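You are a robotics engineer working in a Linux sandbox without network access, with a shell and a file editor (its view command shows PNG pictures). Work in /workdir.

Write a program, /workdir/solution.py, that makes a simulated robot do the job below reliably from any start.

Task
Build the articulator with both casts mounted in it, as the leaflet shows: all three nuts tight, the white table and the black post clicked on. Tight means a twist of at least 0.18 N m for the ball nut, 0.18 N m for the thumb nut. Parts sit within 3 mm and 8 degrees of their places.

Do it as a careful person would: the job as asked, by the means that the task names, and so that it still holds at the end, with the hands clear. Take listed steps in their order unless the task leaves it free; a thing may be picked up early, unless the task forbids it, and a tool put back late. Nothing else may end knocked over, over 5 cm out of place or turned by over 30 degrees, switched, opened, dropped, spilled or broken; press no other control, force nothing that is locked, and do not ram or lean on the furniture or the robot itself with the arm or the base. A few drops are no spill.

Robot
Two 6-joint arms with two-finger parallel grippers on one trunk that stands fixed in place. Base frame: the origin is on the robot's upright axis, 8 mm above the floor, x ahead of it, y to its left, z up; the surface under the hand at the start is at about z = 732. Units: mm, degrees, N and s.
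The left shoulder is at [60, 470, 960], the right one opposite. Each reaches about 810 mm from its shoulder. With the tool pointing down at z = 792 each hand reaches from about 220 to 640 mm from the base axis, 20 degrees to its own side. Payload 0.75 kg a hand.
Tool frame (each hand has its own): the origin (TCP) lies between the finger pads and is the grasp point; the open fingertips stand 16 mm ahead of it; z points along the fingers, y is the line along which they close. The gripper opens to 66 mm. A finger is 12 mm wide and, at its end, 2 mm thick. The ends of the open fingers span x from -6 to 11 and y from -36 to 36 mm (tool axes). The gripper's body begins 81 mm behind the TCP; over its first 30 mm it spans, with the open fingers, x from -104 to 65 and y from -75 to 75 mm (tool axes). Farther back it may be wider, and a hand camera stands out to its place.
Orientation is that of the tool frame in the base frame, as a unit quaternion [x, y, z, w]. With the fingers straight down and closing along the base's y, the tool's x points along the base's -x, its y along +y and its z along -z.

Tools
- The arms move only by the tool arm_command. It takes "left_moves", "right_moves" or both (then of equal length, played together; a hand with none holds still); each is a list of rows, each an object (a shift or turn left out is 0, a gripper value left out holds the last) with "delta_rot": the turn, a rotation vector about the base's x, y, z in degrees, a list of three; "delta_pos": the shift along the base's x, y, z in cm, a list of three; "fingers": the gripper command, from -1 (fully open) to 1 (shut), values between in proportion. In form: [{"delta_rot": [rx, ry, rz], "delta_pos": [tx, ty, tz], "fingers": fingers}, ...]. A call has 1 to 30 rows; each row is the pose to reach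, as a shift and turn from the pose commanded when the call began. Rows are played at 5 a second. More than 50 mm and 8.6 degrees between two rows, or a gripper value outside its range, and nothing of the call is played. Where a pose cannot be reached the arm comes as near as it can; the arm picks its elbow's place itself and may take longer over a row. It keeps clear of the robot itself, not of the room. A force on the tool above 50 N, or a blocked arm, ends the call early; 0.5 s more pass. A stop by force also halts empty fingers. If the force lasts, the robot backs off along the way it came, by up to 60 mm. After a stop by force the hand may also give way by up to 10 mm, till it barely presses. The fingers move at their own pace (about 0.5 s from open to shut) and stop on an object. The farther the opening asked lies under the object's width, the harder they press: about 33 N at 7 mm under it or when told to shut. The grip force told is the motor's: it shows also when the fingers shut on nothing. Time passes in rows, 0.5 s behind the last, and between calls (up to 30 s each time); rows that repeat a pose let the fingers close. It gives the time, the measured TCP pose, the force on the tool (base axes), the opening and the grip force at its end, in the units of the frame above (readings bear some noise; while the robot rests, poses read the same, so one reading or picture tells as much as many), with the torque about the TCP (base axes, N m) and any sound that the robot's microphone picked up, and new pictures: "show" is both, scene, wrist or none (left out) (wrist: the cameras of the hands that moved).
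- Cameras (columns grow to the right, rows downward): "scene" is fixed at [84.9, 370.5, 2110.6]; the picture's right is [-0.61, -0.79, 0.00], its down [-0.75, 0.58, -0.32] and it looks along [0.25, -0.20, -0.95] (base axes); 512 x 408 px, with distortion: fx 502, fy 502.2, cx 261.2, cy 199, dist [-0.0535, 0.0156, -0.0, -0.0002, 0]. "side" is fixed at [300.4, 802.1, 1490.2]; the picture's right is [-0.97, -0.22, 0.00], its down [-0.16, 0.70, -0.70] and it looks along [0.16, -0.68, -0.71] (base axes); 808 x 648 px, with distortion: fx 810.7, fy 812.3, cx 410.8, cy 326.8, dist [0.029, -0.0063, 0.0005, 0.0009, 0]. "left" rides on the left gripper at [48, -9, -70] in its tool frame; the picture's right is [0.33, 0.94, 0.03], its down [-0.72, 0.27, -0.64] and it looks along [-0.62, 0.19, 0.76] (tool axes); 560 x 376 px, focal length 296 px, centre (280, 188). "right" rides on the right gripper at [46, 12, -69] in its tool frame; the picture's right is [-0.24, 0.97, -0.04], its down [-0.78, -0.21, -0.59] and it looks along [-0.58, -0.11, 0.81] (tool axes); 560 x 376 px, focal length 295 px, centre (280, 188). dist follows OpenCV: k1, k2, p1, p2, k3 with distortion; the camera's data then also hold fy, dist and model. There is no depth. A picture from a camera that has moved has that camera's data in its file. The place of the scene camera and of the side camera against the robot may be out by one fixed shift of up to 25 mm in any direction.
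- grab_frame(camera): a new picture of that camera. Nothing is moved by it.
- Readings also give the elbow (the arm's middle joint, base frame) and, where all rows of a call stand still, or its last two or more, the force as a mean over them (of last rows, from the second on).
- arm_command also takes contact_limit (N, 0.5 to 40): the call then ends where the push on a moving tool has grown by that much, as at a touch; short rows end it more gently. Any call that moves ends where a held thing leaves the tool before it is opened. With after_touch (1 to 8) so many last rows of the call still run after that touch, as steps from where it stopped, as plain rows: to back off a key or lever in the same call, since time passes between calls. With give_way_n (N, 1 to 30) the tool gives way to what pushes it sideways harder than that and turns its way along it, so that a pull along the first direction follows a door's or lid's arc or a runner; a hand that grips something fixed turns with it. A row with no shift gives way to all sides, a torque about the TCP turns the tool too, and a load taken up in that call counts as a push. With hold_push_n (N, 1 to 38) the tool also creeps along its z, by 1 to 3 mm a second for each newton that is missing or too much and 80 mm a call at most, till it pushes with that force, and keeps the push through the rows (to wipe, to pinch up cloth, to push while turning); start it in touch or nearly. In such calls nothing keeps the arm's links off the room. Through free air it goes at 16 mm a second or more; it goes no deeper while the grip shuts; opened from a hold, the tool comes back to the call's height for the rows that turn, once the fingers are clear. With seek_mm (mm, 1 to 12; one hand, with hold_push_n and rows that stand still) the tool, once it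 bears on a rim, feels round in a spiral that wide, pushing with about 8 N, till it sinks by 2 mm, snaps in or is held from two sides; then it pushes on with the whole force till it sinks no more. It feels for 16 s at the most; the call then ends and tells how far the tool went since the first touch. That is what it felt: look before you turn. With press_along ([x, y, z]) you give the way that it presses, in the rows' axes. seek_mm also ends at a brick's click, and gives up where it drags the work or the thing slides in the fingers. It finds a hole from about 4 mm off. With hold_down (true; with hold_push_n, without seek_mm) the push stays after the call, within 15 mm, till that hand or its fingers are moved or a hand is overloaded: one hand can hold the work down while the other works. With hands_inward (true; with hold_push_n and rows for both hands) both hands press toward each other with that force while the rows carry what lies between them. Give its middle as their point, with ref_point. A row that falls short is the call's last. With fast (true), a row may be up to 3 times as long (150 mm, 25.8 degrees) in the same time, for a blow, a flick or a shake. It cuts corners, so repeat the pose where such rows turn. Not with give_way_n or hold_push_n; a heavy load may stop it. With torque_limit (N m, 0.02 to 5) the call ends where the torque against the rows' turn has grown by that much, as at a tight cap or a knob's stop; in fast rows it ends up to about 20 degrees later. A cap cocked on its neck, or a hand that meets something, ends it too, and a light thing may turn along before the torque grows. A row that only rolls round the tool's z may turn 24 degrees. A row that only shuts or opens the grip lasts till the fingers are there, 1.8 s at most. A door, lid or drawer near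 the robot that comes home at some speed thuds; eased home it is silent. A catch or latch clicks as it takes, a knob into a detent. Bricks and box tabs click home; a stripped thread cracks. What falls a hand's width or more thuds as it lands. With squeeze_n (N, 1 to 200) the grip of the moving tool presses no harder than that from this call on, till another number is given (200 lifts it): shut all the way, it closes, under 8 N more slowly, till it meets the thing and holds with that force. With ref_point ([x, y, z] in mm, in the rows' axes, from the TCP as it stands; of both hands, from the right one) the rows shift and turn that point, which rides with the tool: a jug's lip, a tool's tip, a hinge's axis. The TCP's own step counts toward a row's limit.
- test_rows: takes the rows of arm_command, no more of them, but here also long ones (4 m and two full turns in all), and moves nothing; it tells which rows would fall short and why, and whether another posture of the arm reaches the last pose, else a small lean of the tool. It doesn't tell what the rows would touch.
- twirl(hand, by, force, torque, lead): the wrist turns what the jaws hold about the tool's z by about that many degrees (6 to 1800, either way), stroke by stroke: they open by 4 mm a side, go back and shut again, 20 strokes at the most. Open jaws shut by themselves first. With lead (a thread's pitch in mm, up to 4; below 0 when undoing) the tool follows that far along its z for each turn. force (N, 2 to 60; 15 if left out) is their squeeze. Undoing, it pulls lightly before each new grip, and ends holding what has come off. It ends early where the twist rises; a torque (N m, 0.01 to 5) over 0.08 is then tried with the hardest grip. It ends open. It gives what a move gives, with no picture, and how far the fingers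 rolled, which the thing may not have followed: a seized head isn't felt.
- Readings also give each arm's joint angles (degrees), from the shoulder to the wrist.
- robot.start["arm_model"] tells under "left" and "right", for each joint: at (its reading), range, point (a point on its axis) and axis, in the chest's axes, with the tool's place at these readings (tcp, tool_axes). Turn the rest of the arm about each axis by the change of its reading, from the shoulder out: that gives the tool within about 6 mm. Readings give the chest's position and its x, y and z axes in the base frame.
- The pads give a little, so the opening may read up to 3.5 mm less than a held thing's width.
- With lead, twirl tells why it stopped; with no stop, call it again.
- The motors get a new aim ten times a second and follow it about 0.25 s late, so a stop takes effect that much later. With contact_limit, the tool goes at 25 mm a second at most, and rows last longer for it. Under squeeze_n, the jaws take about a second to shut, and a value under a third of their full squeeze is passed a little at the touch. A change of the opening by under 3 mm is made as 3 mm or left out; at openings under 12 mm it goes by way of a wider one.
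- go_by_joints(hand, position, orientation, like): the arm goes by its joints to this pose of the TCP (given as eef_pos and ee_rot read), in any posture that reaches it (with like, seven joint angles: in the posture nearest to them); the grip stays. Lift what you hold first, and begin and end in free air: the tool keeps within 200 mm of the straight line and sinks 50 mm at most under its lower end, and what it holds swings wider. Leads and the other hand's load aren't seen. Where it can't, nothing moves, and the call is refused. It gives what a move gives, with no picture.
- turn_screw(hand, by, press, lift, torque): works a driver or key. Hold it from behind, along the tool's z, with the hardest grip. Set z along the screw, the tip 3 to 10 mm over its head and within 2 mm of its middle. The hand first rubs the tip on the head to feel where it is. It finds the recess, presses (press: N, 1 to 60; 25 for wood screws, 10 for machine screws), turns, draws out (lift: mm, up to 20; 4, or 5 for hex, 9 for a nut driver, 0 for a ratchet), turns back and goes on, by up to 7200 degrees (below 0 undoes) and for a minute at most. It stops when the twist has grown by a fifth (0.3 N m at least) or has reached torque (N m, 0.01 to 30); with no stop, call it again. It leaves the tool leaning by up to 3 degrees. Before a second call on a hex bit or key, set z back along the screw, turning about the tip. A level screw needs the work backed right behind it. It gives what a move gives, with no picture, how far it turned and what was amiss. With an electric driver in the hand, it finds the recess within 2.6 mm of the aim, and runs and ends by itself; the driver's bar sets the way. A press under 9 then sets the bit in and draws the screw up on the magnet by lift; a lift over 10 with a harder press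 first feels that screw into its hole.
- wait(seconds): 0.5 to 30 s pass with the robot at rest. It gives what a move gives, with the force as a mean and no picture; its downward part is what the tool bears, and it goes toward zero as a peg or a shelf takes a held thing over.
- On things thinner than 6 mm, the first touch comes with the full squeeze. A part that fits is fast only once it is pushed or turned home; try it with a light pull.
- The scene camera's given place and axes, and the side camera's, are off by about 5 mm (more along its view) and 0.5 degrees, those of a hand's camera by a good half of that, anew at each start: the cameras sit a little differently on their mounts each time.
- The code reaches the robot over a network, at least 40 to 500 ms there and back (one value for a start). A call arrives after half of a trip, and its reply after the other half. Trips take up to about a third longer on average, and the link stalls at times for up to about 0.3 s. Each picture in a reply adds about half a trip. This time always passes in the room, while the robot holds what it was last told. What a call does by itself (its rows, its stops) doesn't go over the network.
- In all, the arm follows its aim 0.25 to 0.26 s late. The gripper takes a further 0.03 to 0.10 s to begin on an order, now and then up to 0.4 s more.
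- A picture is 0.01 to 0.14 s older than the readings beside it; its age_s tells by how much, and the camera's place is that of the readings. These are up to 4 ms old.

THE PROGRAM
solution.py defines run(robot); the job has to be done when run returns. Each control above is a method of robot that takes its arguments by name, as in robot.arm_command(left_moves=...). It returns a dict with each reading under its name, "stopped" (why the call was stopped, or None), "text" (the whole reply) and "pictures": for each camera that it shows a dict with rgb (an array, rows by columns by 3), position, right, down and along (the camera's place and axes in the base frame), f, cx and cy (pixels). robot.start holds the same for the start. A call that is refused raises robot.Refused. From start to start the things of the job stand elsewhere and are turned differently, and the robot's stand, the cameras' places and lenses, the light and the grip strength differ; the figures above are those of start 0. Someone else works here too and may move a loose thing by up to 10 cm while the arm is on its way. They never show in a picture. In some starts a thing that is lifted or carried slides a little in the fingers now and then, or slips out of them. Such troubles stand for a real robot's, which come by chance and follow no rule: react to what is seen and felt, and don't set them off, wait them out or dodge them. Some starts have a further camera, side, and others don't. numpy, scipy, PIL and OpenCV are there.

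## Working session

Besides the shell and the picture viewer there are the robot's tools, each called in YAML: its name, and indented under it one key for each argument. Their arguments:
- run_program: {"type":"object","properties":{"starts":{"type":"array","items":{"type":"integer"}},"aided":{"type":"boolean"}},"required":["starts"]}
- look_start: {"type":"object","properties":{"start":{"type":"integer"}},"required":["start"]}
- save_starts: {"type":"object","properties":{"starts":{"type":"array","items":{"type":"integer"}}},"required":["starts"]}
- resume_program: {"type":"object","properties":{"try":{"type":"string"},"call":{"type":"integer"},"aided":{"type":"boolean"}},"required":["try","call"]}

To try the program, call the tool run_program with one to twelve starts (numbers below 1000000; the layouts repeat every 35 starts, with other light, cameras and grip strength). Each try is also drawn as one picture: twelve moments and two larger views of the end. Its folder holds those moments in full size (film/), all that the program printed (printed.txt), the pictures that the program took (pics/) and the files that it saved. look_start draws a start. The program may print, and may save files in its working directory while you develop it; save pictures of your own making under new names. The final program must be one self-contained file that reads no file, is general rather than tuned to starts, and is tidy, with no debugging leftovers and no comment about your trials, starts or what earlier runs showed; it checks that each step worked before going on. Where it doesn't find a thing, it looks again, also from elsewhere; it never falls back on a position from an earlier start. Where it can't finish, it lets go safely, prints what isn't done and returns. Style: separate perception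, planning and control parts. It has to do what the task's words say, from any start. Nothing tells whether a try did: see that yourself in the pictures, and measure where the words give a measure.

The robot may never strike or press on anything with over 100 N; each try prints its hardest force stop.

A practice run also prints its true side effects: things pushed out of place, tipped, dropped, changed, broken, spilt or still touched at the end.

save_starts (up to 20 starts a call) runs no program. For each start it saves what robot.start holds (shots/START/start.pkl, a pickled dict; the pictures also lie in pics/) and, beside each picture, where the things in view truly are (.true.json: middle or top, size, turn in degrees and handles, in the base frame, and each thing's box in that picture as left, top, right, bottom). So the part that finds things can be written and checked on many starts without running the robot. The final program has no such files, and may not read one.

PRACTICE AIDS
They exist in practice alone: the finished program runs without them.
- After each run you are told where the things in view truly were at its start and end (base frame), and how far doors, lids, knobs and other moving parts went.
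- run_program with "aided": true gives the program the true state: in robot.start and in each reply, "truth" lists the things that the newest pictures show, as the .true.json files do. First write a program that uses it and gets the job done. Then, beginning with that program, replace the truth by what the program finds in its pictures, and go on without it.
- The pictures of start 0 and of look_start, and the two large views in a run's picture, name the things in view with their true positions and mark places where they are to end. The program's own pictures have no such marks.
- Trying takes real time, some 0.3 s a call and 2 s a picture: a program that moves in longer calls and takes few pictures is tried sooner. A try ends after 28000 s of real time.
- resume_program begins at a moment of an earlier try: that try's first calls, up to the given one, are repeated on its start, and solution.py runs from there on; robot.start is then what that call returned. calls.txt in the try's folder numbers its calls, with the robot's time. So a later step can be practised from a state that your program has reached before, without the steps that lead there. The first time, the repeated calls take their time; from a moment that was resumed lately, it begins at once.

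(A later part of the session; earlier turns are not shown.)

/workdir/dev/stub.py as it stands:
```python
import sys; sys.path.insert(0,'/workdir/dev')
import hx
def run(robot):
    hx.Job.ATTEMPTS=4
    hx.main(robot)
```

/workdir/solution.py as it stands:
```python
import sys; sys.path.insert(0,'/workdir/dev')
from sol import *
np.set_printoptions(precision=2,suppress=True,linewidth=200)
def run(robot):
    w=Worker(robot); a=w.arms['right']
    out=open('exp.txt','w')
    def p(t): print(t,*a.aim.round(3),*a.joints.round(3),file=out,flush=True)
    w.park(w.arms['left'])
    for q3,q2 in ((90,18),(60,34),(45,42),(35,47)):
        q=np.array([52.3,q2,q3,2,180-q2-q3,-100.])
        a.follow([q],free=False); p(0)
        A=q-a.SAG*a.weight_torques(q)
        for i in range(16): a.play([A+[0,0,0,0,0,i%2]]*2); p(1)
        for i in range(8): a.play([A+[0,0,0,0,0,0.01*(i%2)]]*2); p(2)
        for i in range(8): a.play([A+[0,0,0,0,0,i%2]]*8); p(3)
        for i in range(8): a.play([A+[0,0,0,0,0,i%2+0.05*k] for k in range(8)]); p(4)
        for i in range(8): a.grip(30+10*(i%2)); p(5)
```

```bash
cd /workdir && cat dev/hx.py; cat lg; cat dev/stats.py
```

```text
"""dev harness: logging, pickling, resume"""
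import sol,pickle,copyreg,time,os,traceback,glob
from sol import *
from PIL import Image
np.set_printoptions(precision=1,suppress=True,linewidth=250)
KIND={'articulator frame':FRAME,'upper arm':ARM,'cross bar':CROSS_BAR,'black mounting plate':BLACK_PLATE,'red mounting plate':RED_PLATE,'wax bite':WAX,'yellow mounted cast':YELLOW_CAST,'blue mounted cast':BLUE_CAST,'pin table':TABLE,'thumb nut':THUMB_NUT,'ball nut':BALL_NUT,'column':COLUMN,'prop post':POST,'incisal pin':PIN}
def kind_of(n): return next(k for k in KIT if k.name==n)
def shape_of(n): return kind_of(n).shape
sol.kind_of=kind_of; sol.shape_of=shape_of; kind_of.__module__=shape_of.__module__='sol'
copyreg.pickle(Kind,lambda k:(kind_of,(k.name,))); copyreg.pickle(Shape,lambda s:(shape_of,(next(k.name for k in KIT if k.shape is s),)))
class S: n=0; job=None; depth=0; pic=0; truth=[]; shots=[]
def log(*a): print(f'{S.n:4d}'+' '*S.depth,*a,file=open('log.txt','a'))
def f(v): return '('+' '.join(f'{x:.1f}' for x in v)+')'
def extra(r):
    t=r['text'].split('chest axes')[-1].strip().split('\n')[1:]
    return ' | '.join(l for l in t if l.strip() and not l.startswith(('stopped','stops so far')) and 'mean force' not in l and '.png' not in l and not l.startswith(('pictures','truth')))[:300]
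class Rob:
    def __init__(s,r): s.r=r; s.start=r.start; s.Refused=r.Refused
    def arm_command(s,**kw):
        r=s.r.arm_command(**kw); S.n+=1
        if r.get('pictures') and 'truth' in r: S.truth=r['truth']
        e=extra(r)
        if r['stopped'] or e: log('!!',r['stopped'] or '',e)
        return r
def state(p):
    W=S.job.world; F=W.part(FRAME); P=p.place(); c=carry(W.sized(P),p.shape.centre)
    o=f'bel {f(c)} y{heading(P[:3,0]):.0f} t{angle_between(P[:3,2],UP):.1f}'
    T=[t for t in S.truth if KIND.get(t['name']) is p.kind]
    if T:
        t=min(T,key=lambda t:np.linalg.norm(t['centre']-c)); o+=f" | true-bel {f(t['centre']-c)} y{t['yaw']:.0f} t{t.get('tilt',0):.0f}"
        tf=[t for t in S.truth if KIND.get(t['name']) is FRAME]
        if tf and p.parent is F:
            tf=tf[0]; o+=' inframe '+f((rot_z(tf['yaw']).T@(np.array(t['centre'])-tf['centre'])+(0,0,tf['size'][2]/2-t['size'][2]/2))/W.scale+(F.shape.centre-p.shape.centre)*(1,1,0))
    if p.parent is F: o+=' loc '+f(p.local[:3,3]/W.scale)
    return o
def overlay(arm,parts,tag):
    W=S.job.world; sh=arm.shot(); im=cv2.resize((255*(arm.reply['pictures'][arm.side]['rgb']/255.)**.7).astype(np.uint8),None,fx=2,fy=2,interpolation=cv2.INTER_CUBIC)
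    for p in parts:
        c=Contour(sh.view,p.shape,W.belief.relation(arm.hand.camera,p)[0],W.scale,W.screens(arm.hand,p))
        for u in np.round(c.pixels*2+.5).astype(int): im[u[1]:u[1]+2,u[0]:u[0]+2]=(255,0,255)
    Image.fromarray(im).save(f'o{S.n:04d}_{tag}.jpg',quality=88)
def wrap_(cls,name,after=None,before=None,indent=False):
    fn=getattr(cls,name)
    def g(self,*a,**k):
        if before: before(self,*a,**k)
        S.depth+=indent
        try: r=fn(self,*a,**k)
        except Trouble as e:
            if not hasattr(e,'told'): e.told=1; log('TROUBLE',e)
            raise
        finally: S.depth-=indent
        if after: after(self,r,*a,**k)
        return r
    setattr(cls,name,g)
def dump(tag):
    j=S.job; A=j.worker.arms.values(); r=next(iter(A)).robot
    for a in A: a.robot=None
    pickle.dump(j,open(f's{S.n}.pkl','wb'))
    for a in A: a.robot=r
    log('DUMP',tag,'t',max(a.reply['time_s'] for a in A),'real',round(time.time()-S.t0))
def ft(a): return f"F{f(a.reply[a.side+'_ft_force'])} T{a.reply[a.side+'_torque'][2]} w{a.opening} tip{f(carry(a.tool,FINGERTIP))}"
def tool(T): return f'lean {np.degrees(np.arctan2(-T[2,0],-T[2,2])):.0f} tilt {np.degrees(np.arcsin(T[2,1])):.0f}'
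def install():
    for n in ('search','put_down','hover','insert','push_home','touch','screw','recover','let_go','tighten','tour','poke'):
        if hasattr(Worker,n): wrap_(Worker,n,before=lambda s,*a,n=n,**k:log(n),indent=True)
    wrap_(Worker,'pick',before=lambda s,a,p,g:log('pick',a.side,p.kind.name,tool(p.place()@g.tool),'q',a.hand.joints_for(p.place()@g.tool).round()),indent=True)
    wrap_(Worker,'look',lambda s,r,a,p,*_,**k:(log(f'look {p.kind.name} {r:.2f}',state(p)),overlay(a,[p]+s.world.riders(p)+[q for q in [s.world.load(a.side)] if q and p is s.frame],p.kind.name.split()[0])))
    def law(s,r,a,*_,**k):
        p=s.world.load(a.side); log('work',r,state(s.frame),*(['\n'+' '*(9+S.depth),state(p)] if p else [])); overlay(a,[s.frame]+[q for q in s.world.parts if q is p or q.parent is s.frame],'work')
    def rec(W,sh,p):
        a=S.job.worker.arms[sh.side]; pickle.dump((W,(a.side,a.reply['pictures'][a.side],a.joints,a.ways,a.opening),W.kit.index(p),S.truth),open(f'w{S.n:04d}_{W.kit.index(p)}.pkl','wb'))
    wrap_(World,'watch',before=rec)
    def fa(F,p,shots,area): pickle.dump((F,p,[(s.side,s.view.raw,s.joints,s.ways,s.opening) for s in shots],area,S.truth),open(f'f{S.n:04d}.pkl','wb'))
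    wrap_(Finder,'suspects',lambda F,r,*_:log('suspects',*map(f,r)),fa); wrap_(Finder,'find_frame',lambda F,r,*_:log('found',r,state(S.job.frame)),lambda F,s,a:fa(F,None,s,a))
    wrap_(Finder,'find_tumbled',lambda F,r,p,*_:log('found',round(r,2),state(p)),fa); wrap_(View,'__init__',lambda v,r,p:setattr(v,'raw',p))
    wrap_(Arm,'wiggle',lambda a,r,p:log('wiggled',ft(a)),lambda a,p:log('wiggle',ft(a)))
    wrap_(Worker,'lower',lambda s,r,a,pl,*_,**k:log('lower',r,f(s.world.load(a.side).place()[:3,3]-pl()[:3,3]),tool(a.tool),ft(a)))
    wrap_(Worker,'close_on',lambda s,r,a,p,g:log('shut',round(g.width,1),ft(a)))
    wrap_(Arm,'settle',lambda a,r,g,p,*_,**k:log('settle',f(a.miss(g,p))))
    wrap_(Arm,'press',lambda a,r,F,*_,**k:log('press',a.side,F,ft(a)))
    wrap_(Arm,'spin',lambda a,r,*_,**k:log('spin',r,round(a.joints[5]),ft(a)))
    wrap_(Arm,'play',lambda a,r,*_,**k:print(S.n,int(a.side=='left'),int(r),*np.round([*a.aim,*a.joints,*a.reply[a.side+'_ft_force'],*a.reply[a.side+'_torque'],a.burden,a.reply['time_s']],2),file=open('aims.txt','a')))
    wrap_(Arm,'start_afresh',before=lambda a:log('ASTRAY',a.side,a.aim-a.slack_aim(),a.joints.round())); wrap_(Arm,'tug',lambda a,r:log('tug',r,ft(a)))
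    wrap_(Arm,'lift',lambda a,r,*_:log('burden',round(a.burden,1),ft(a) if a.pace<.3 else ''))
    wrap_(Job,'advance',before=lambda j:dump('== '+j.steps_left[0].kind.name))
    wrap_(Arm,'shot',lambda a,r:S.shots.append((a.side,a.reply['pictures'][a.side],a.joints,a.ways,a.opening)) if not S.job.worker.planner else 0)
    def sv(s,r): pickle.dump((S.start,S.shots),open('survey.pkl','wb')); S.shots=[]; __import__('ctypes').CDLL(None).malloc_trim(0); log('scale',round(s.world.scale,3),'bench',round(s.world.bench_height,1),*[a.hand.arm.errors[:6] for a in s.arms.values()])
    wrap_(Worker,'survey',sv)
def inject(chance,seed,kinds=None):
    """opens the fingers part way through a flight with a load"""
    rng=np.random.default_rng(seed); fly=Worker.fly; done=set()
    def g(w,a,goal,*r,**k):
        p=w.world.load(a.side)
        if p and p not in done and p is not w.frame and (kinds is None or p.kind in kinds):
            done.add(p)
            if rng.uniform()<chance:
                w.park(a.partner); path=w.planner.flight(a.side,a.tool,goal); aims=[q+a.lead(q,np.zeros(6)) for q in path]
                rows=[x for pr in zip([a.aim,*aims],aims) for x in a.rows_between(*pr,a.pace)]; n=min(len(rows),int(rng.integers(3,11))); rows=(rows+rows[-1:]*2)[:n+2]; o=forward(a.side,a.aim)
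                mv=[dict(delta_pos=((t[:3,3]-o[:3,3])/10).tolist(),delta_rot=np.degrees(to_twist(pose(t[:3,:3]@o[:3,:3].T))[3:]).tolist(),**({'fingers':-1} if i>=n-1 else {})) for i,t in enumerate(forward(a.side,q) for q in rows)]
                rp=a.robot.arm_command(**{a.side+'_moves':mv}); a.take_reply(rp); a.aim=a.slack_aim() if rp['stopped'] else rows[-1]; a.grip(0)
                log('INJECTED',p.kind.name,f(p.place()[:3,3])); raise Trouble('injected drop of '+p.kind.name)
        return fly(w,a,goal,*r,**k)
    Worker.fly=g
def main(robot,steps=99):
    S.t0=time.time(); install(); R=Rob(robot); S.start=robot.start; init=Job.__init__
    def make(j,r):
        S.job=j
        if robot.start['time_s']>1:
            fn=open('/workdir/dev/resume.txt').read().strip(); S.n=int(os.path.basename(fn)[1:-4]); vars(j).update(vars(pickle.load(open(fn,'rb'))))
            for a in j.worker.arms.values(): a.robot=r
        else: init(j,r)
    Job.__init__=make
    def stop(j,p,st):
        if len(j.mounted)>=steps or os.path.exists('/workdir/STOP'): raise KeyboardInterrupt
    wrap_(Job,'mount',before=stop)
    try: sol.run(R); log('END',len(S.job.mounted),'real',round(time.time()-S.t0))
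    except KeyboardInterrupt: dump('stop')
    except Exception: log('CRASH',traceback.format_exc()[-1200:]); print('CRASH')
    if S.shots: pickle.dump((S.start,S.shots),open('survey.pkl','wb'))
#!/bin/bash
# lg RUN_START from to [grep -v pattern]
d=$(ls -d /workdir/runs/*$1 | tail -1)
awk -v a=${2:-0} -v b=${3:-9999} '/^ *[0-9]+ /{n=$1} n>=a&&n<=b' $d/log.txt | grep -v "${4:-zzzz}" | sed 's/  */ /g; s/true-bel/d/; s/-0\.0/0/g; s/\.0\([ )]\)/\1/g' | cut -c1-${W:-170}
"""per part: in-hand error against the frame, pecks, final misfit"""
import sys,re,glob,collections,numpy as np
np.set_printoptions(precision=1,suppress=True,linewidth=250)
R=collections.defaultdict(lambda:collections.defaultdict(list))
v=lambda s:np.array(s.split(),float)
for fn in [f for a in sys.argv[1:] for f in sorted(glob.glob(f'/workdir/runs/{a}*/log.txt'))]:
    L=open(fn).read().split('\n'); name=None; last=None; tag=fn.split('/')[3].split('start')[1]
    for i,l in enumerate(L):
        m=re.search(r'DUMP == (.*) t ',l)
        if m: name=m[1]; last=None; first=True; fin=None
        if ' work ' in l and L[i+1].strip().startswith('bel'):
            a=re.search(r'y(\S+) t(\S+) \| true-bel \((.*?)\) y(\S+) t(\S+)',l); b=re.search(r'y(\S+) t(\S+) \| true-bel \((.*?)\) y(\S+) t(\S+)',L[i+1])
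            if a and b: d=v(b[3])-v(a[3]); last=(np.hypot(*d[:2]),d[2],float(b[5]))
        if re.search(r'lower|wiggle ',l) and last and first: R[name]['hand'].append((*last,int(tag))); first=False
        if 'wiggle ' in l: R[name]['wig'].append(tag)
        if 'lower False' in l: R[name]['peck'].append(tag)
        m=re.search(r'look (.*) \S+ bel.* y(\S+) t(\S+) inframe \((.*?)\) loc \((.*?)\)',l)
        if m and re.search('DUMP|END',L[i+1]):
            a=re.search(r'true-bel \(.*?\) y(\S+)',L[i-1]); R[name]['fin'].append((*v(m[4]),((float(m[2])-float(a[1])+90)%180-90) if a else 0,float(m[3]),*(v(m[5])-v(m[4]))))
for n,r in R.items():
    H=np.array(r['hand']).reshape(-1,4); F=np.array(r['fin']).reshape(-1,8)
    if not len(F): continue
    if n in('column','ball nut'): F[:,0]=abs(F[:,0])
    if not re.search('bar|plate|cast|wax|arm',n): F[:,3]=0
    print(f"{n:12s} n{len(F)} xy {np.median(H[:,0]):.1f} max {H[:,0].max():.1f}@{H[H[:,0].argmax(),3]:.0f} z {H[:,1].mean():.1f}±{H[:,1].std():.1f} tilt {H[:,2].max():.0f} | fin",np.median(F[:,:4],0),'dev',np.abs(F[:,:5]-np.r_[np.median(F[:,:3],0),0,0]).max(0),'bias',np.median(F[:,5:],0),'wig',','.join(r['wig']),'peck',','.join(r['peck']))
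```

```bash
cd /workdir && pkill -f tp.py; cp dev/stub.py solution.py && rm -f STOP
```

```text
(no output)
```

run_program:
  starts: [131,132,135,138,139,136,137,126]
  aided: true

```text
start 131: the program ran to its end; ended at 1907 s after 714 calls; force stops 0; side effects: none; picture: runs/040_start131/film.png
truly, at the start (base frame, mm): articulator frame middle [478.0, -26.0, 799.0], turned 6.0 degrees; column middle [316.0, 230.0, 791.0], turned -62.0 degrees; column middle [291.0, 14.0, 781.0], turned -102.0 degrees; cross bar middle [577.0, 195.0, 769.0], turned -96.0 degrees; black mounting plate middle [375.0, -360.0, 756.0], turned -66.0 degrees; yellow mounted cast middle [526.0, -183.0, 767.0], turned -62.0 degrees; wax bite middle [392.0, -180.0, 768.0], turned -79.0 degrees; blue mounted cast middle [303.0, -52.0, 770.0], turned 173.0 degrees; red mounting plate middle [244.0, -313.0, 762.0], turned 112.0 degrees; upper arm middle [472.0, 201.0, 774.0], turned 93.0 degrees; incisal pin middle [353.0, 161.0, 814.0], turned 9.0 degrees; ball nut middle [324.0, 56.0, 761.0], turned -168.0 degrees; ball nut middle [337.0, 386.0, 761.0], turned -82.0 degrees; pin table middle [506.0, 92.0, 755.0], turned 129.0 degrees; thumb nut middle [298.0, -142.0, 755.0], turned -67.0 degrees; prop post middle [253.0, 45.0, 755.0], turned 100.0 degrees
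truly, at the end (base frame, mm): articulator frame middle [376.0, 31.0, 799.0], turned -13.0 degrees; column middle [442.0, 75.0, 797.0], turned -75.0 degrees; column middle [336.0, 99.0, 797.0], turned -101.0 degrees; cross bar middle [389.0, 87.0, 836.0], turned -13.0 degrees; black mounting plate middle [376.0, 33.0, 772.0], turned 167.0 degrees; yellow mounted cast middle [376.0, 33.0, 792.0], turned -13.0 degrees; wax bite middle [376.0, 33.0, 812.0], turned -14.0 degrees; blue mounted cast middle [376.0, 33.0, 835.0], turned -15.0 degrees; red mounting plate middle [376.0, 32.0, 865.0], turned -15.0 degrees; upper arm middle [377.0, 33.0, 871.0], turned -13.0 degrees; incisal pin middle [364.0, -21.0, 834.0], turned -31.0 degrees; ball nut middle [336.0, 99.0, 854.0], turned -36.0 degrees; ball nut middle [442.0, 75.0, 854.0], turned -62.0 degrees; pin table middle [364.0, -21.0, 771.0], turned -141.0 degrees; thumb nut middle [376.0, 32.0, 878.0], turned -140.0 degrees; prop post middle [389.0, 86.0, 889.0], turned 153.0 degrees
The articulator is built.

start 132: the program ran to its end; ended at 2330 s after 761 calls; force stops 0; side effects: none; picture: runs/040_start132/film.png
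truly, at the start (base frame, mm): articulator frame middle [483.0, -135.0, 782.0], turned 28.0 degrees; column middle [422.0, 40.0, 765.0], turned -135.0 degrees; column middle [262.0, 69.0, 765.0], turned 57.0 degrees; cross bar middle [554.0, 141.0, 755.0], turned 99.0 degrees; black mounting plate middle [350.0, -243.0, 741.0], turned 41.0 degrees; yellow mounted cast middle [544.0, -16.0, 752.0], turned -141.0 degrees; wax bite middle [482.0, -324.0, 754.0], turned -95.0 degrees; blue mounted cast middle [480.0, -456.0, 754.0], turned -26.0 degrees; red mounting plate middle [595.0, -206.0, 747.0], turned -15.0 degrees; upper arm middle [443.0, 169.0, 760.0], turned -84.0 degrees; incisal pin middle [361.0, 51.0, 796.0], turned 98.0 degrees; ball nut middle [327.0, 61.0, 756.0], turned 57.0 degrees; ball nut middle [495.0, 44.0, 747.0], turned -109.0 degrees; pin table middle [315.0, 142.0, 750.0], turned -123.0 degrees; thumb nut middle [313.0, -16.0, 741.0], turned -149.0 degrees; prop post middle [226.0, 235.0, 740.0], turned -103.0 degrees
truly, at the end (base frame, mm): articulator frame middle [434.0, -118.0, 782.0], turned 142.0 degrees; column middle [442.0, -192.0, 780.0], turned 164.0 degrees; column middle [360.0, -130.0, 780.0], turned 0.0 degrees; cross bar middle [401.0, -161.0, 817.0], turned 142.0 degrees; black mounting plate middle [433.0, -120.0, 756.0], turned -38.0 degrees; yellow mounted cast middle [433.0, -120.0, 776.0], turned 141.0 degrees; wax bite middle [433.0, -120.0, 794.0], turned 140.0 degrees; blue mounted cast middle [433.0, -120.0, 816.0], turned 139.0 degrees; red mounting plate middle [433.0, -120.0, 844.0], turned -40.0 degrees; upper arm middle [433.0, -120.0, 850.0], turned 142.0 degrees; incisal pin middle [465.0, -79.0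, 815.0], turned 95.0 degrees; ball nut middle [360.0, -130.0, 834.0], turned 98.0 degrees; ball nut middle [441.0, -193.0, 834.0], turned -104.0 degrees; pin table middle [465.0, -79.0, 755.0], turned -37.0 degrees; thumb nut middle [433.0, -120.0, 856.0], turned 121.0 degrees; prop post middle [401.0, -161.0, 867.0], turned -49.0 degrees
Setback: the white table does not go in.
Setback: the right arm was stopped: stopped in row 6 (right hand): the held thing left the tool; the commanded pose is now the measured one.
Setback: the incisal pin has been moved.
Setback: the incisal pin has been moved.
The articulator is built.

start 135: the program ran to its end; ended at 1085 s after 306 calls; force stops 0; side effects: arti bar is still touched; picture: runs/040_start135/film.png
truly, at the start (base frame, mm): articulator frame middle [432.0, 63.0, 796.0], turned -29.0 degrees; column middle [575.0, 370.0, 779.0], turned 96.0 degrees; column middle [288.0, 34.0, 779.0], turned 177.0 degrees; cross bar middle [551.0, 248.0, 768.0], turned 80.0 degrees; black mounting plate middle [243.0, -297.0, 755.0], turned -51.0 degrees; yellow mounted cast middle [416.0, -187.0, 765.0], turned -55.0 degrees; wax bite middle [620.0, -243.0, 768.0], turned -25.0 degrees; blue mounted cast middle [386.0, -47.0, 768.0], turned -144.0 degrees; red mounting plate middle [574.0, -37.0, 761.0], turned 4.0 degrees; upper arm middle [475.0, 249.0, 773.0], turned 129.0 degrees; incisal pin middle [345.0, 208.0, 810.0], turned -98.0 degrees; ball nut middle [482.0, 422.0, 760.0], turned 69.0 degrees; ball nut middle [313.0, -67.0, 760.0], turned -12.0 degrees; pin table middle [328.0, 449.0, 754.0], turned 30.0 degrees; thumb nut middle [344.0, 62.0, 755.0], turned 20.0 degrees; prop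 post middle [581.0, 106.0, 754.0], turned 35.0 degrees
truly, at the end (base frame, mm): articulator frame middle [407.0, 86.0, 796.0], turned 19.0 degrees; column middle [438.0, 154.0, 794.0], turned -152.0 degrees; column middle [341.0, 120.0, 794.0], turned 166.0 degrees; cross bar middle [329.0, 89.0, 810.0], turned 35.0 degrees; black mounting plate middle [243.0, -297.0, 755.0], turned -51.0 degrees; yellow mounted cast middle [416.0, -187.0, 765.0], turned -55.0 degrees; wax bite middle [620.0, -243.0, 768.0], turned -25.0 degrees; blue mounted cast middle [386.0, -47.0, 768.0], turned -144.0 degrees; red mounting plate middle [574.0, -37.0, 761.0], turned 4.0 degrees; upper arm middle [475.0, 249.0, 773.0], turned 129.0 degrees; incisal pin middle [345.0, 208.0, 810.0], turned -98.0 degrees; ball nut middle [482.0, 422.0, 760.0], turned 69.0 degrees; ball nut middle [313.0, -67.0, 760.0], turned -12.0 degrees; pin table middle [328.0, 449.0, 754.0], turned 30.0 degrees; thumb nut middle [344.0, 62.0, 755.0], turned 20.0 degrees; prop post middle [581.0, 106.0, 754.0], turned 35.0 degrees
Setback: the cross bar does not sit right.
Setback: the cross bar does not sit right.
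Setback: the column has been moved.
Setback: the column has been moved.
Setback: something is in the way of the left hand.
Setback: something is in the way of the left hand.
Setback: something is in the way of the left hand.
Giving up: too many setbacks in one step. Not done: column, column, cross bar, ball nut, ball nut, black plate, white table, yellow cast, wax bite, blue cast, red plate, upper arm, thumb nut, black post, incisal pin.
Setback: something is in the way of the left hand.
Setback: something is in the way of the left hand.
Setback: something is in the way of the left hand.
Setback: something is in the way of the left hand.
Not done: the hands are not clear.

start 138: the program ran to its end; ended at 747 s after 270 calls; force stops 6, the hardest at 60 N; side effects: arti ball is still touched; arti frame does not stay where it was left; picture: runs/040_start138/film.png
truly, at the start (base frame, mm): articulator frame middle [425.0, -101.0, 797.0], turned 138.0 degrees; column middle [554.0, 287.0, 780.0], turned 50.0 degrees; column middle [609.0, 249.0, 780.0], turned -122.0 degrees; cross bar middle [555.0, 205.0, 770.0], turned 95.0 degrees; black mounting plate middle [583.0, 9.0, 756.0], turned -133.0 degrees; yellow mounted cast middle [501.0, -472.0, 766.0], turned -83.0 degrees; wax bite middle [619.0, -223.0, 768.0], turned -58.0 degrees; blue mounted cast middle [603.0, -393.0, 769.0], turned 48.0 degrees; red mounting plate middle [446.0, -357.0, 762.0], turned 160.0 degrees; upper arm middle [473.0, 183.0, 775.0], turned 173.0 degrees; incisal pin middle [379.0, 76.0, 811.0], turned -77.0 degrees; ball nut middle [377.0, 313.0, 761.0], turned 47.0 degrees; ball nut middle [281.0, 98.0, 761.0], turned -7.0 degrees; pin table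 middle [538.0, 83.0, 755.0], turned 176.0 degrees; thumb nut middle [484.0, 38.0, 756.0], turned -176.0 degrees; prop post middle [328.0, 281.0, 755.0], turned 170.0 degrees
truly, at the end (base frame, mm): articulator frame middle [279.0, 113.0, 798.0], turned -129.0 degrees; column middle [288.0, 38.0, 796.0], turned -20.0 degrees; column middle [354.0, 118.0, 796.0], turned -4.0 degrees; cross bar middle [321.0, 77.0, 832.0], turned -129.0 degrees; black mounting plate middle [583.0, 9.0, 756.0], turned -133.0 degrees; yellow mounted cast middle [501.0, -472.0, 766.0], turned -83.0 degrees; wax bite middle [619.0, -223.0, 768.0], turned -58.0 degrees; blue mounted cast middle [603.0, -393.0, 769.0], turned 48.0 degrees; red mounting plate middle [446.0, -357.0, 762.0], turned 160.0 degrees; upper arm middle [473.0, 183.0, 775.0], turned 173.0 degrees; incisal pin middle [316.0, 200.0, 811.0], turned -74.0 degrees; ball nut middle [290.0, 37.0, 856.0], turned 44.0 degrees; ball nut middle [355.0, 118.0, 850.0], turned -158.0 degrees; pin table middle [538.0, 83.0, 755.0], turned 176.0 degrees; thumb nut middle [484.0, 38.0, 756.0], turned -176.0 degrees; prop post middle [332.0, 305.0, 755.0], turned -100.0 degrees
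Setback: the ball nut has not caught its thread.
Setback: something is in the way of the left hand.
Setback: the left arm was stopped: stopped in row 7 (left hand): the force on the tool passed its limit at 54 N (the readings are from after the stop); the commanded pose is now the measured one.
Setback: the left arm was stopped: stopped in row 5 (left hand): the force on the tool passed its limit at 50 N (the readings are from after the stop); the commanded pose is now the measured one.
Giving up: too many setbacks in one step. Not done: ball nut, black plate, white table, yellow cast, wax bite, blue cast, red plate, upper arm, thumb nut, black post, incisal pin.
Setback: the left arm was stopped: stopped in row 6 (left hand): the force on the tool passed its limit at 56 N (the readings are from after the stop); the commanded pose is now the measured one.
Setback: the left arm was stopped: stopped in row 6 (left hand): the force on the tool passed its limit at 60 N (the readings are from after the stop); the commanded pose is now the measured one.
Setback: the left arm was stopped: stopped in row 6 (left hand): the force on the tool passed its limit at 58 N (the readings are from after the stop); the commanded pose is now the measured one.
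Setback: the left arm was stopped: stopped in row 6 (left hand): the force on the tool passed its limit at 59 N (the readings are from after the stop); the commanded pose is now the measured one.
Not done: the hands are not clear.

start 139: the program ran to its end; ended at 1787 s after 637 calls; force stops 0; side effects: none; picture: runs/040_start139/film.png
truly, at the start (base frame, mm): articulator frame middle [439.0, 27.0, 798.0], turned 27.0 degrees; column middle [279.0, 13.0, 782.0], turned -82.0 degrees; column middle [291.0, 87.0, 782.0], turned -126.0 degrees; cross bar middle [501.0, 270.0, 770.0], turned -105.0 degrees; black mounting plate middle [285.0, -255.0, 757.0], turned 73.0 degrees; yellow mounted cast middle [538.0, -249.0, 767.0], turned -92.0 degrees; wax bite middle [380.0, -223.0, 769.0], turned -67.0 degrees; blue mounted cast middle [493.0, -185.0, 770.0], turned -121.0 degrees; red mounting plate middle [327.0, -43.0, 763.0], turned -68.0 degrees; upper arm middle [400.0, 260.0, 775.0], turned -95.0 degrees; incisal pin middle [294.0, 160.0, 813.0], turned -87.0 degrees; ball nut middle [313.0, 353.0, 762.0], turned -179.0 degrees; ball nut middle [468.0, 351.0, 762.0], turned 94.0 degrees; pin table middle [266.0, 412.0, 756.0], turned -94.0 degrees; thumb nut middle [587.0, 281.0, 756.0], turned 11.0 degrees; prop post middle [364.0, -116.0, 756.0], turned 173.0 degrees
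truly, at the end (base frame, mm): articulator frame middle [377.0, 47.0, 798.0], turned 1.0 degrees; column middle [429.0, 103.0, 797.0], turned -126.0 degrees; column middle [324.0, 102.0, 797.0], turned 128.0 degrees; cross bar middle [377.0, 102.0, 834.0], turned -179.0 degrees; black mounting plate middle [377.0, 49.0, 772.0], turned 0.0 degrees; yellow mounted cast middle [377.0, 48.0, 792.0], turned 0.0 degrees; wax bite middle [377.0, 49.0, 811.0], turned 0.0 degrees; blue mounted cast middle [377.0, 48.0, 833.0], turned 0.0 degrees; red mounting plate middle [378.0, 48.0, 862.0], turned 0.0 degrees; upper arm middle [378.0, 49.0, 868.0], turned 1.0 degrees; incisal pin middle [380.0, -6.0, 832.0], turned -102.0 degrees; ball nut middle [324.0, 102.0, 852.0], turned -100.0 degrees; ball nut middle [429.0, 103.0, 852.0], turned -57.0 degrees; pin table middle [378.0, -5.0, 771.0], turned 105.0 degrees; thumb nut middle [378.0, 48.0, 875.0], turned -123.0 degrees; prop post middle [377.0, 102.0, 886.0], turned 161.0 degrees
The articulator is built.

start 136: the program ran to its end; ended at 1746 s after 664 calls; force stops 0; side effects: none; picture: runs/040_start136/film.png
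truly, at the start (base frame, mm): articulator frame middle [301.0, 124.0, 789.0], turned 86.0 degrees; column middle [211.0, 314.0, 782.0], turned -112.0 degrees; column middle [404.0, 117.0, 773.0], turned -78.0 degrees; cross bar middle [482.0, 343.0, 762.0], turned 101.0 degrees; black mounting plate middle [475.0, -201.0, 748.0], turned -144.0 degrees; yellow mounted cast middle [245.0, -157.0, 759.0], turned 67.0 degrees; wax bite middle [264.0, -84.0, 760.0], turned -42.0 degrees; blue mounted cast middle [441.0, -108.0, 762.0], turned -28.0 degrees; red mounting plate middle [447.0, 45.0, 755.0], turned -96.0 degrees; upper arm middle [381.0, 312.0, 767.0], turned 34.0 degrees; incisal pin middle [251.0, 303.0, 803.0], turned -90.0 degrees; ball nut middle [465.0, 456.0, 754.0], turned -47.0 degrees; ball nut middle [364.0, 219.0, 754.0], turned 121.0 degrees; pin table middle [414.0, 432.0, 748.0], turned 76.0 degrees; thumb nut middle [203.0, 12.0, 748.0], turned -98.0 degrees; prop post middle [449.0, 199.0, 747.0], turned 103.0 degrees
truly, at the end (base frame, mm): articulator frame middle [315.0, 29.0, 789.0], turned 14.0 degrees; column middle [351.0, 94.0, 787.0], turned -51.0 degrees; column middle [251.0, 69.0, 787.0], turned -152.0 degrees; cross bar middle [301.0, 81.0, 824.0], turned 14.0 degrees; black mounting plate middle [314.0, 32.0, 763.0], turned -166.0 degrees; yellow mounted cast middle [314.0, 31.0, 783.0], turned 14.0 degrees; wax bite middle [314.0, 31.0, 802.0], turned 13.0 degrees; blue mounted cast middle [314.0, 30.0, 823.0], turned 13.0 degrees; red mounting plate middle [314.0, 30.0, 851.0], turned 12.0 degrees; upper arm middle [314.0, 31.0, 857.0], turned 14.0 degrees; incisal pin middle [327.0, -21.0, 822.0], turned -91.0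 degrees; ball nut middle [351.0, 94.0, 841.0], turned -163.0 degrees; ball nut middle [252.0, 69.0, 841.0], turned 13.0 degrees; pin table middle [327.0, -19.0, 763.0], turned 119.0 degrees; thumb nut middle [314.0, 30.0, 863.0], turned -10.0 degrees; prop post middle [301.0, 81.0, 874.0], turned 39.0 degrees
Setback: the cross bar does not sit right.
The articulator is built.

start 137: the program ran to its end; ended at 792 s after 261 calls; force stops 0; side effects: arti ball on the floor; picture: runs/040_start137/film.png
truly, at the start (base frame, mm): articulator frame middle [331.0, -8.0, 786.0], turned -178.0 degrees; column middle [335.0, 253.0, 779.0], turned 132.0 degrees; column middle [297.0, -207.0, 769.0], turned 77.0 degrees; cross bar middle [553.0, 214.0, 756.0], turned -41.0 degrees; black mounting plate middle [298.0, -127.0, 744.0], turned -47.0 degrees; yellow mounted cast middle [517.0, -256.0, 754.0], turned -160.0 degrees; wax bite middle [403.0, -271.0, 757.0], turned -51.0 degrees; blue mounted cast middle [276.0, -374.0, 757.0], turned -6.0 degrees; red mounting plate middle [451.0, -167.0, 750.0], turned 62.0 degrees; upper arm middle [446.0, 170.0, 761.0], turned 80.0 degrees; incisal pin middle [321.0, 133.0, 801.0], turned -96.0 degrees; ball nut middle [244.0, 148.0, 749.0], turned -154.0 degrees; ball nut middle [442.0, -13.0, 749.0], turned 0.0 degrees; pin table middle [510.0, 355.0, 743.0], turned -160.0 degrees; thumb nut middle [231.0, -30.0, 743.0], turned -10.0 degrees; prop post middle [381.0, 336.0, 743.0], turned 147.0 degrees
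truly, at the end (base frame, mm): articulator frame middle [303.0, 10.0, 786.0], turned -1.0 degrees; column middle [252.0, 68.0, 785.0], turned 146.0 degrees; column middle [358.0, 65.0, 785.0], turned -42.0 degrees; cross bar middle [305.0, 66.0, 822.0], turned -2.0 degrees; black mounting plate middle [298.0, -127.0, 744.0], turned -47.0 degrees; yellow mounted cast middle [517.0, -256.0, 754.0], turned -160.0 degrees; wax bite middle [403.0, -271.0, 757.0], turned -51.0 degrees; blue mounted cast middle [276.0, -374.0, 757.0], turned -6.0 degrees; red mounting plate middle [451.0, -167.0, 750.0], turned 62.0 degrees; upper arm middle [446.0, 170.0, 761.0], turned 80.0 degrees; incisal pin middle [325.0, 131.0, 801.0], turned -95.0 degrees; ball nut middle [442.0, -13.0, 749.0], turned 0.0 degrees; pin table middle [510.0, 355.0, 743.0], turned -160.0 degrees; thumb nut middle [231.0, -30.0, 743.0], turned -10.0 degrees; prop post middle [381.0, 336.0, 743.0], turned 147.0 degrees; bite rest middle [393.0, -277.0, 744.0], turned -53.0 degrees
Setback: the fingers did not close on the ball nut.
Setback: the ball nut has been moved.
Setback: the ball nut has come off.
Setback: the ball nut is nowhere to be seen.
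Giving up: too many setbacks in one step. Not done: ball nut, ball nut, black plate, white table, yellow cast, wax bite, blue cast, red plate, upper arm, thumb nut, black post, incisal pin.

start 126: the program ran to its end; ended at 643 s after 184 calls; force stops 0; side effects: none; picture: runs/040_start126/film.png
truly, at the start (base frame, mm): articulator frame middle [439.0, -8.0, 781.0], turned 174.0 degrees; column middle [440.0, 351.0, 764.0], turned 107.0 degrees; column middle [328.0, -32.0, 764.0], turned -35.0 degrees; cross bar middle [663.0, 150.0, 751.0], turned 76.0 degrees; black mounting plate middle [457.0, -418.0, 739.0], turned -35.0 degrees; yellow mounted cast middle [498.0, -241.0, 750.0], turned 18.0 degrees; wax bite middle [372.0, -299.0, 752.0], turned 170.0 degrees; blue mounted cast middle [557.0, -143.0, 753.0], turned -148.0 degrees; red mounting plate middle [628.0, -294.0, 745.0], turned -27.0 degrees; upper arm middle [546.0, 175.0, 756.0], turned 170.0 degrees; incisal pin middle [415.0, 109.0, 796.0], turned -95.0 degrees; ball nut middle [358.0, 320.0, 744.0], turned 169.0 degrees; ball nut middle [635.0, 313.0, 744.0], turned 99.0 degrees; pin table middle [492.0, 320.0, 738.0], turned -17.0 degrees; thumb nut middle [412.0, 271.0, 748.0], turned -116.0 degrees; prop post middle [618.0, -66.0, 738.0], turned 22.0 degrees
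truly, at the end (base frame, mm): articulator frame middle [369.0, -138.0, 781.0], turned -164.0 degrees; column middle [334.0, -207.0, 780.0], turned 157.0 degrees; column middle [436.0, -177.0, 780.0], turned 128.0 degrees; cross bar middle [678.0, 153.0, 736.0], turned 85.0 degrees; black mounting plate middle [457.0, -418.0, 739.0], turned -35.0 degrees; yellow mounted cast middle [498.0, -241.0, 750.0], turned 18.0 degrees; wax bite middle [372.0, -299.0, 752.0], turned 170.0 degrees; blue mounted cast middle [557.0, -143.0, 753.0], turned -148.0 degrees; red mounting plate middle [628.0, -294.0, 745.0], turned -27.0 degrees; upper arm middle [546.0, 175.0, 756.0], turned 170.0 degrees; incisal pin middle [415.0, 109.0, 796.0], turned -95.0 degrees; ball nut middle [358.0, 320.0, 744.0], turned 169.0 degrees; ball nut middle [635.0, 313.0, 744.0], turned 99.0 degrees; pin table middle [492.0, 320.0, 738.0], turned -17.0 degrees; thumb nut middle [412.0, 271.0, 748.0], turned -116.0 degrees; prop post middle [618.0, -66.0, 738.0], turned 22.0 degrees
Setback: the left arm was stopped: stopped in row 4 (left hand): the held thing left the tool; the commanded pose is now the measured one.
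Setback: no hand can bring the cross bar to its place.
Setback: the fingers did not close on the cross bar.
Setback: the cross bar has been moved.
Giving up: too many setbacks in one step. Not done: cross bar, ball nut, ball nut, black plate, white table, yellow cast, wax bite, blue cast, red plate, upper arm, thumb nut, black post, incisal pin.
```

```bash
cd /workdir; ./lg 0_start135 | grep -n "DUMP\|TROUBLE" | head -30; ./lg 0_start135 80 135 "settle"
```

```text
4: 28 DUMP == column t 127.5 real 530
40: 67 DUMP == column t 232.2 real 649
61: 86 DUMP == cross bar t 278.8 real 694
86: 108 TROUBLE the cross bar does not sit right
88: 108 DUMP == cross bar t 328.6 real 741
121: 137 TROUBLE the cross bar does not sit right
123: 137 DUMP == cross bar t 397.9 real 818
133: 153 DUMP == column t 488.9 real 891
143: 176 TROUBLE the column has been moved
145: 181 DUMP == column t 616.1 real 987
150: 184 DUMP == column t 633 real 999
163: 224 TROUBLE the column has been moved
165: 224 DUMP == column t 861.2 real 1167
202: 269 TROUBLE something is in the way of the left hand
210: 276 TROUBLE something is in the way of the left hand
218: 282 TROUBLE something is in the way of the left hand
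226: 288 TROUBLE something is in the way of the left hand
234: 294 TROUBLE something is in the way of the left hand
242: 300 TROUBLE something is in the way of the left hand
250: 306 TROUBLE something is in the way of the left hand
 82 look column 0.42 bel (445.9 143.6 868.2) y105 t0.1 | d (-6.9 5.4 -2.2) y-156 t0
 83 lower True (1.3 -1.2 1.7) lean -1 tilt 0 F(1.4 -0.8 9.9) T0 w16.2 tip(446.3 143.9 808)
 83 let_go
 86 look frame 0.55 bel (410.2 78.9 795.4) y15 t0 | d (-6.2 4.1 0.6) y15 t0
 86 look column 0.22 bel (446 143.9 794.1) y105 t0.1 | d (-7 4.1 -0.1) y-156 t0 inframe (52.8 54.2 14.6) loc (53.6 54 15.3)
 86 DUMP == cross bar t 278.8 real 694
 86 pick left cross bar lean -0 tilt -1 q [ -24. 50. 65. -0. 66. -106.]
 87 look cross bar 0.45 bel (558.6 241.2 769.6) y79 t0.7 | d (-7.6 6.8 -1.6) y80 t0
 88 look cross bar 0.46 bel (558.7 240.9 769.8) y79 t0.5 | d (-7.7 7.1 -1.8) y80 t0
 90 shut 20.5 F(-2.6 1 1.9) T0.01 w19.5 tip(559 240.5 766.7)
 91 burden 0.8 
 91 look cross bar 0.19 bel (557.5 241.3 796.9) y79 t0.3 | d (-7.5 7.7 -0.9) y80 t1
 91 insert
 91 hover
 92 look cross bar 0.13 bel (395.5 130.3 883.5) y15 t0.5 | d (-4.5 4.7 -1.5) y16 t0
 92 look frame 0.13 bel (410.3 78.9 795.4) y15 t0 | d (-6.3 4.1 0.6) y15 t0
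 93 look cross bar 0.16 bel (396.1 132.2 855.3) y15 t0.3 | d (-4.1 4.8 -1.3) y15 t0
 93 look frame 0.11 bel (410.4 78.9 795.4) y15 t0 | d (-6.4 4.1 0.6) y15 t0
 101 look cross bar 0.17 bel (395.2 129.7 839.9) y15 t0.6 | d (-4.2 5.3 -0.9) y15 t0
 102 lower True (-1 -1.6 1.4) lean -2 tilt -1 F(-4.1 2.9 7.2) T0 w19.5 tip(395.2 129.7 828.9)
 102 let_go
 105 look frame 0.30 bel (410.4 78.8 795.5) y15 t0 | d (-5.4 4.2 0.5) y15 t0
 105 look cross bar 0.24 bel (394.5 129.6 831.9) y15 t2.9 | d (-3.5 4.4 -1.9) y15 t0 inframe (-0.3 53.3 80.3) loc (-2.1 53.8 82.2)
 106 look frame 0.39 bel (410.5 78.8 795.4) y15 t0 | d (-5.5 4.2 0.6) y15 t0
 106 look cross bar 0.33 bel (395.5 130.6 828.9) y13 t11.1 | d (-4.5 3.4 1.1) y15 t0 inframe (-0.3 53.3 80.3) loc (-0.3 55.1 79.2)
 108 look frame 0.34 bel (411 78.8 795.4) y15 t0 | d (-6 4.2 0.6) y15 t0
 108 look cross bar 0.22 bel (397.4 130.4 831.6) y16 t9.5 | d (-6.4 3.6 -1.6) y15 t0 inframe (-0.3 53.3 80.4) loc (0.1 53.1 82)
 108 TROUBLE the cross bar does not sit right
 108 recover
 108 DUMP == cross bar t 328.6 real 741
 108 pick left cross bar lean 4 tilt -8 q [-44. 27. 95. -1. 51. -63.]
 110 look cross bar 0.31 bel (394.9 129.4 832.8) y15 t4.6 | d (-3.9 4.6 -2.8) y15 t0 inframe (-0.3 53.3 80.3) loc (-2.4 53.2 83.2)
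 111 look cross bar 0.27 bel (393.7 129.2 832.3) y15 t1.9 | d (-2.7 4.8 -2.3) y15 t0 inframe (-0.3 53.3 80.3) loc (-3.5 53.7 82.6)
 113 shut 20.5 F(-7.7 7.8 -0.3) T02 w19.5 tip(393.6 129.4 828.8)
 114 burden 0.3 
 114 look cross bar 0.15 bel (393.6 129.6 870.7) y15 t1.9 | d (-2.6 5.4 -1.7) y15 t1
 114 insert
 114 hover
 115 look cross bar 0.15 bel (397.2 130.8 884.2) y14 t0.6 | d (-3.2 5.2 -2.2) y15 t1
 115 look frame 0.12 bel (411 78.7 795.4) y15 t0 | d (-6 4.3 0.6) y15 t0
 116 look cross bar 0.15 bel (398.1 130.4 856.8) y15 t0.3 | d (-3.1 4.6 -0.8) y15 t2
 116 look frame 0.11 bel (411.1 78.8 795.4) y15 t0 | d (-6.1 4.2 0.6) y15 t0
 122 look cross bar 0.15 bel (400.7 128.7 848.9) y15 t1.2 | d (-3.7 5.3 -0.9) y16 t0
 122 wiggle F(2.9 -1.9 18.3) T0.03 w19.5 tip(399.9 128.8 845.5)
 123 wiggled F(-8.4 7.1 3.7) T0.12 w19.5 tip(401.4 125.1 845.6)
 125 look cross bar 0.14 bel (403.1 126.2 849.1) y14 t1.3 | d (-4.1 4.8 -1.1) y14 t1
 126 lower False (5.9 -5.3 22.5) lean 1 tilt -3 F(-0.3 0.4 -6.3) T01 w19.8 tip(401.5 125.6 848.8)
 127 look cross bar 0.15 bel (398.6 130.1 856.3) y15 t0.5 | d (-4.6 4.9 -1.3) y15 t1
 127 look frame 0.12 bel (411.1 78.6 795.4) y15 t0 | d (-6.1 4.4 0.6) y15 t0
 130 look cross bar 0.15 bel (395.5 129.9 837.2) y15 t0.7 | d (-4.5 5.1 -1.2) y15 t1
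 131 lower True (-0.8 -0.6 1.2) lean 0 tilt -2 F(-7.7 5.7 5.8) T0.01 w19.5 tip(394.6 129.8 827.4)
 131 let_go
 134 look frame 0.30 bel (411.3 78.5 795.5) y15 t0 | d (-6.3 3.5 0.5) y15 t0
 134 look cross bar 0.24 bel (395.5 129.8 832.1) y14 t1.6 | d (-3.5 4.2 -2.1) y15 t0 inframe (0.9 54.1 80.3) loc (-2.1 54.2 82.4)
 135 look frame 0.40 bel (411.3 78.5 795.4) y15 t0 | d (-6.3 3.5 0.6) y15 t0
 135 look cross bar 0.31 bel (396.3 130.5 829.5) y13 t10.7 | d (-4.3 3.5 0.5) y15 t0 inframe (0.9 54.1 80.3) loc (-0.6 55.2 79.8)
```

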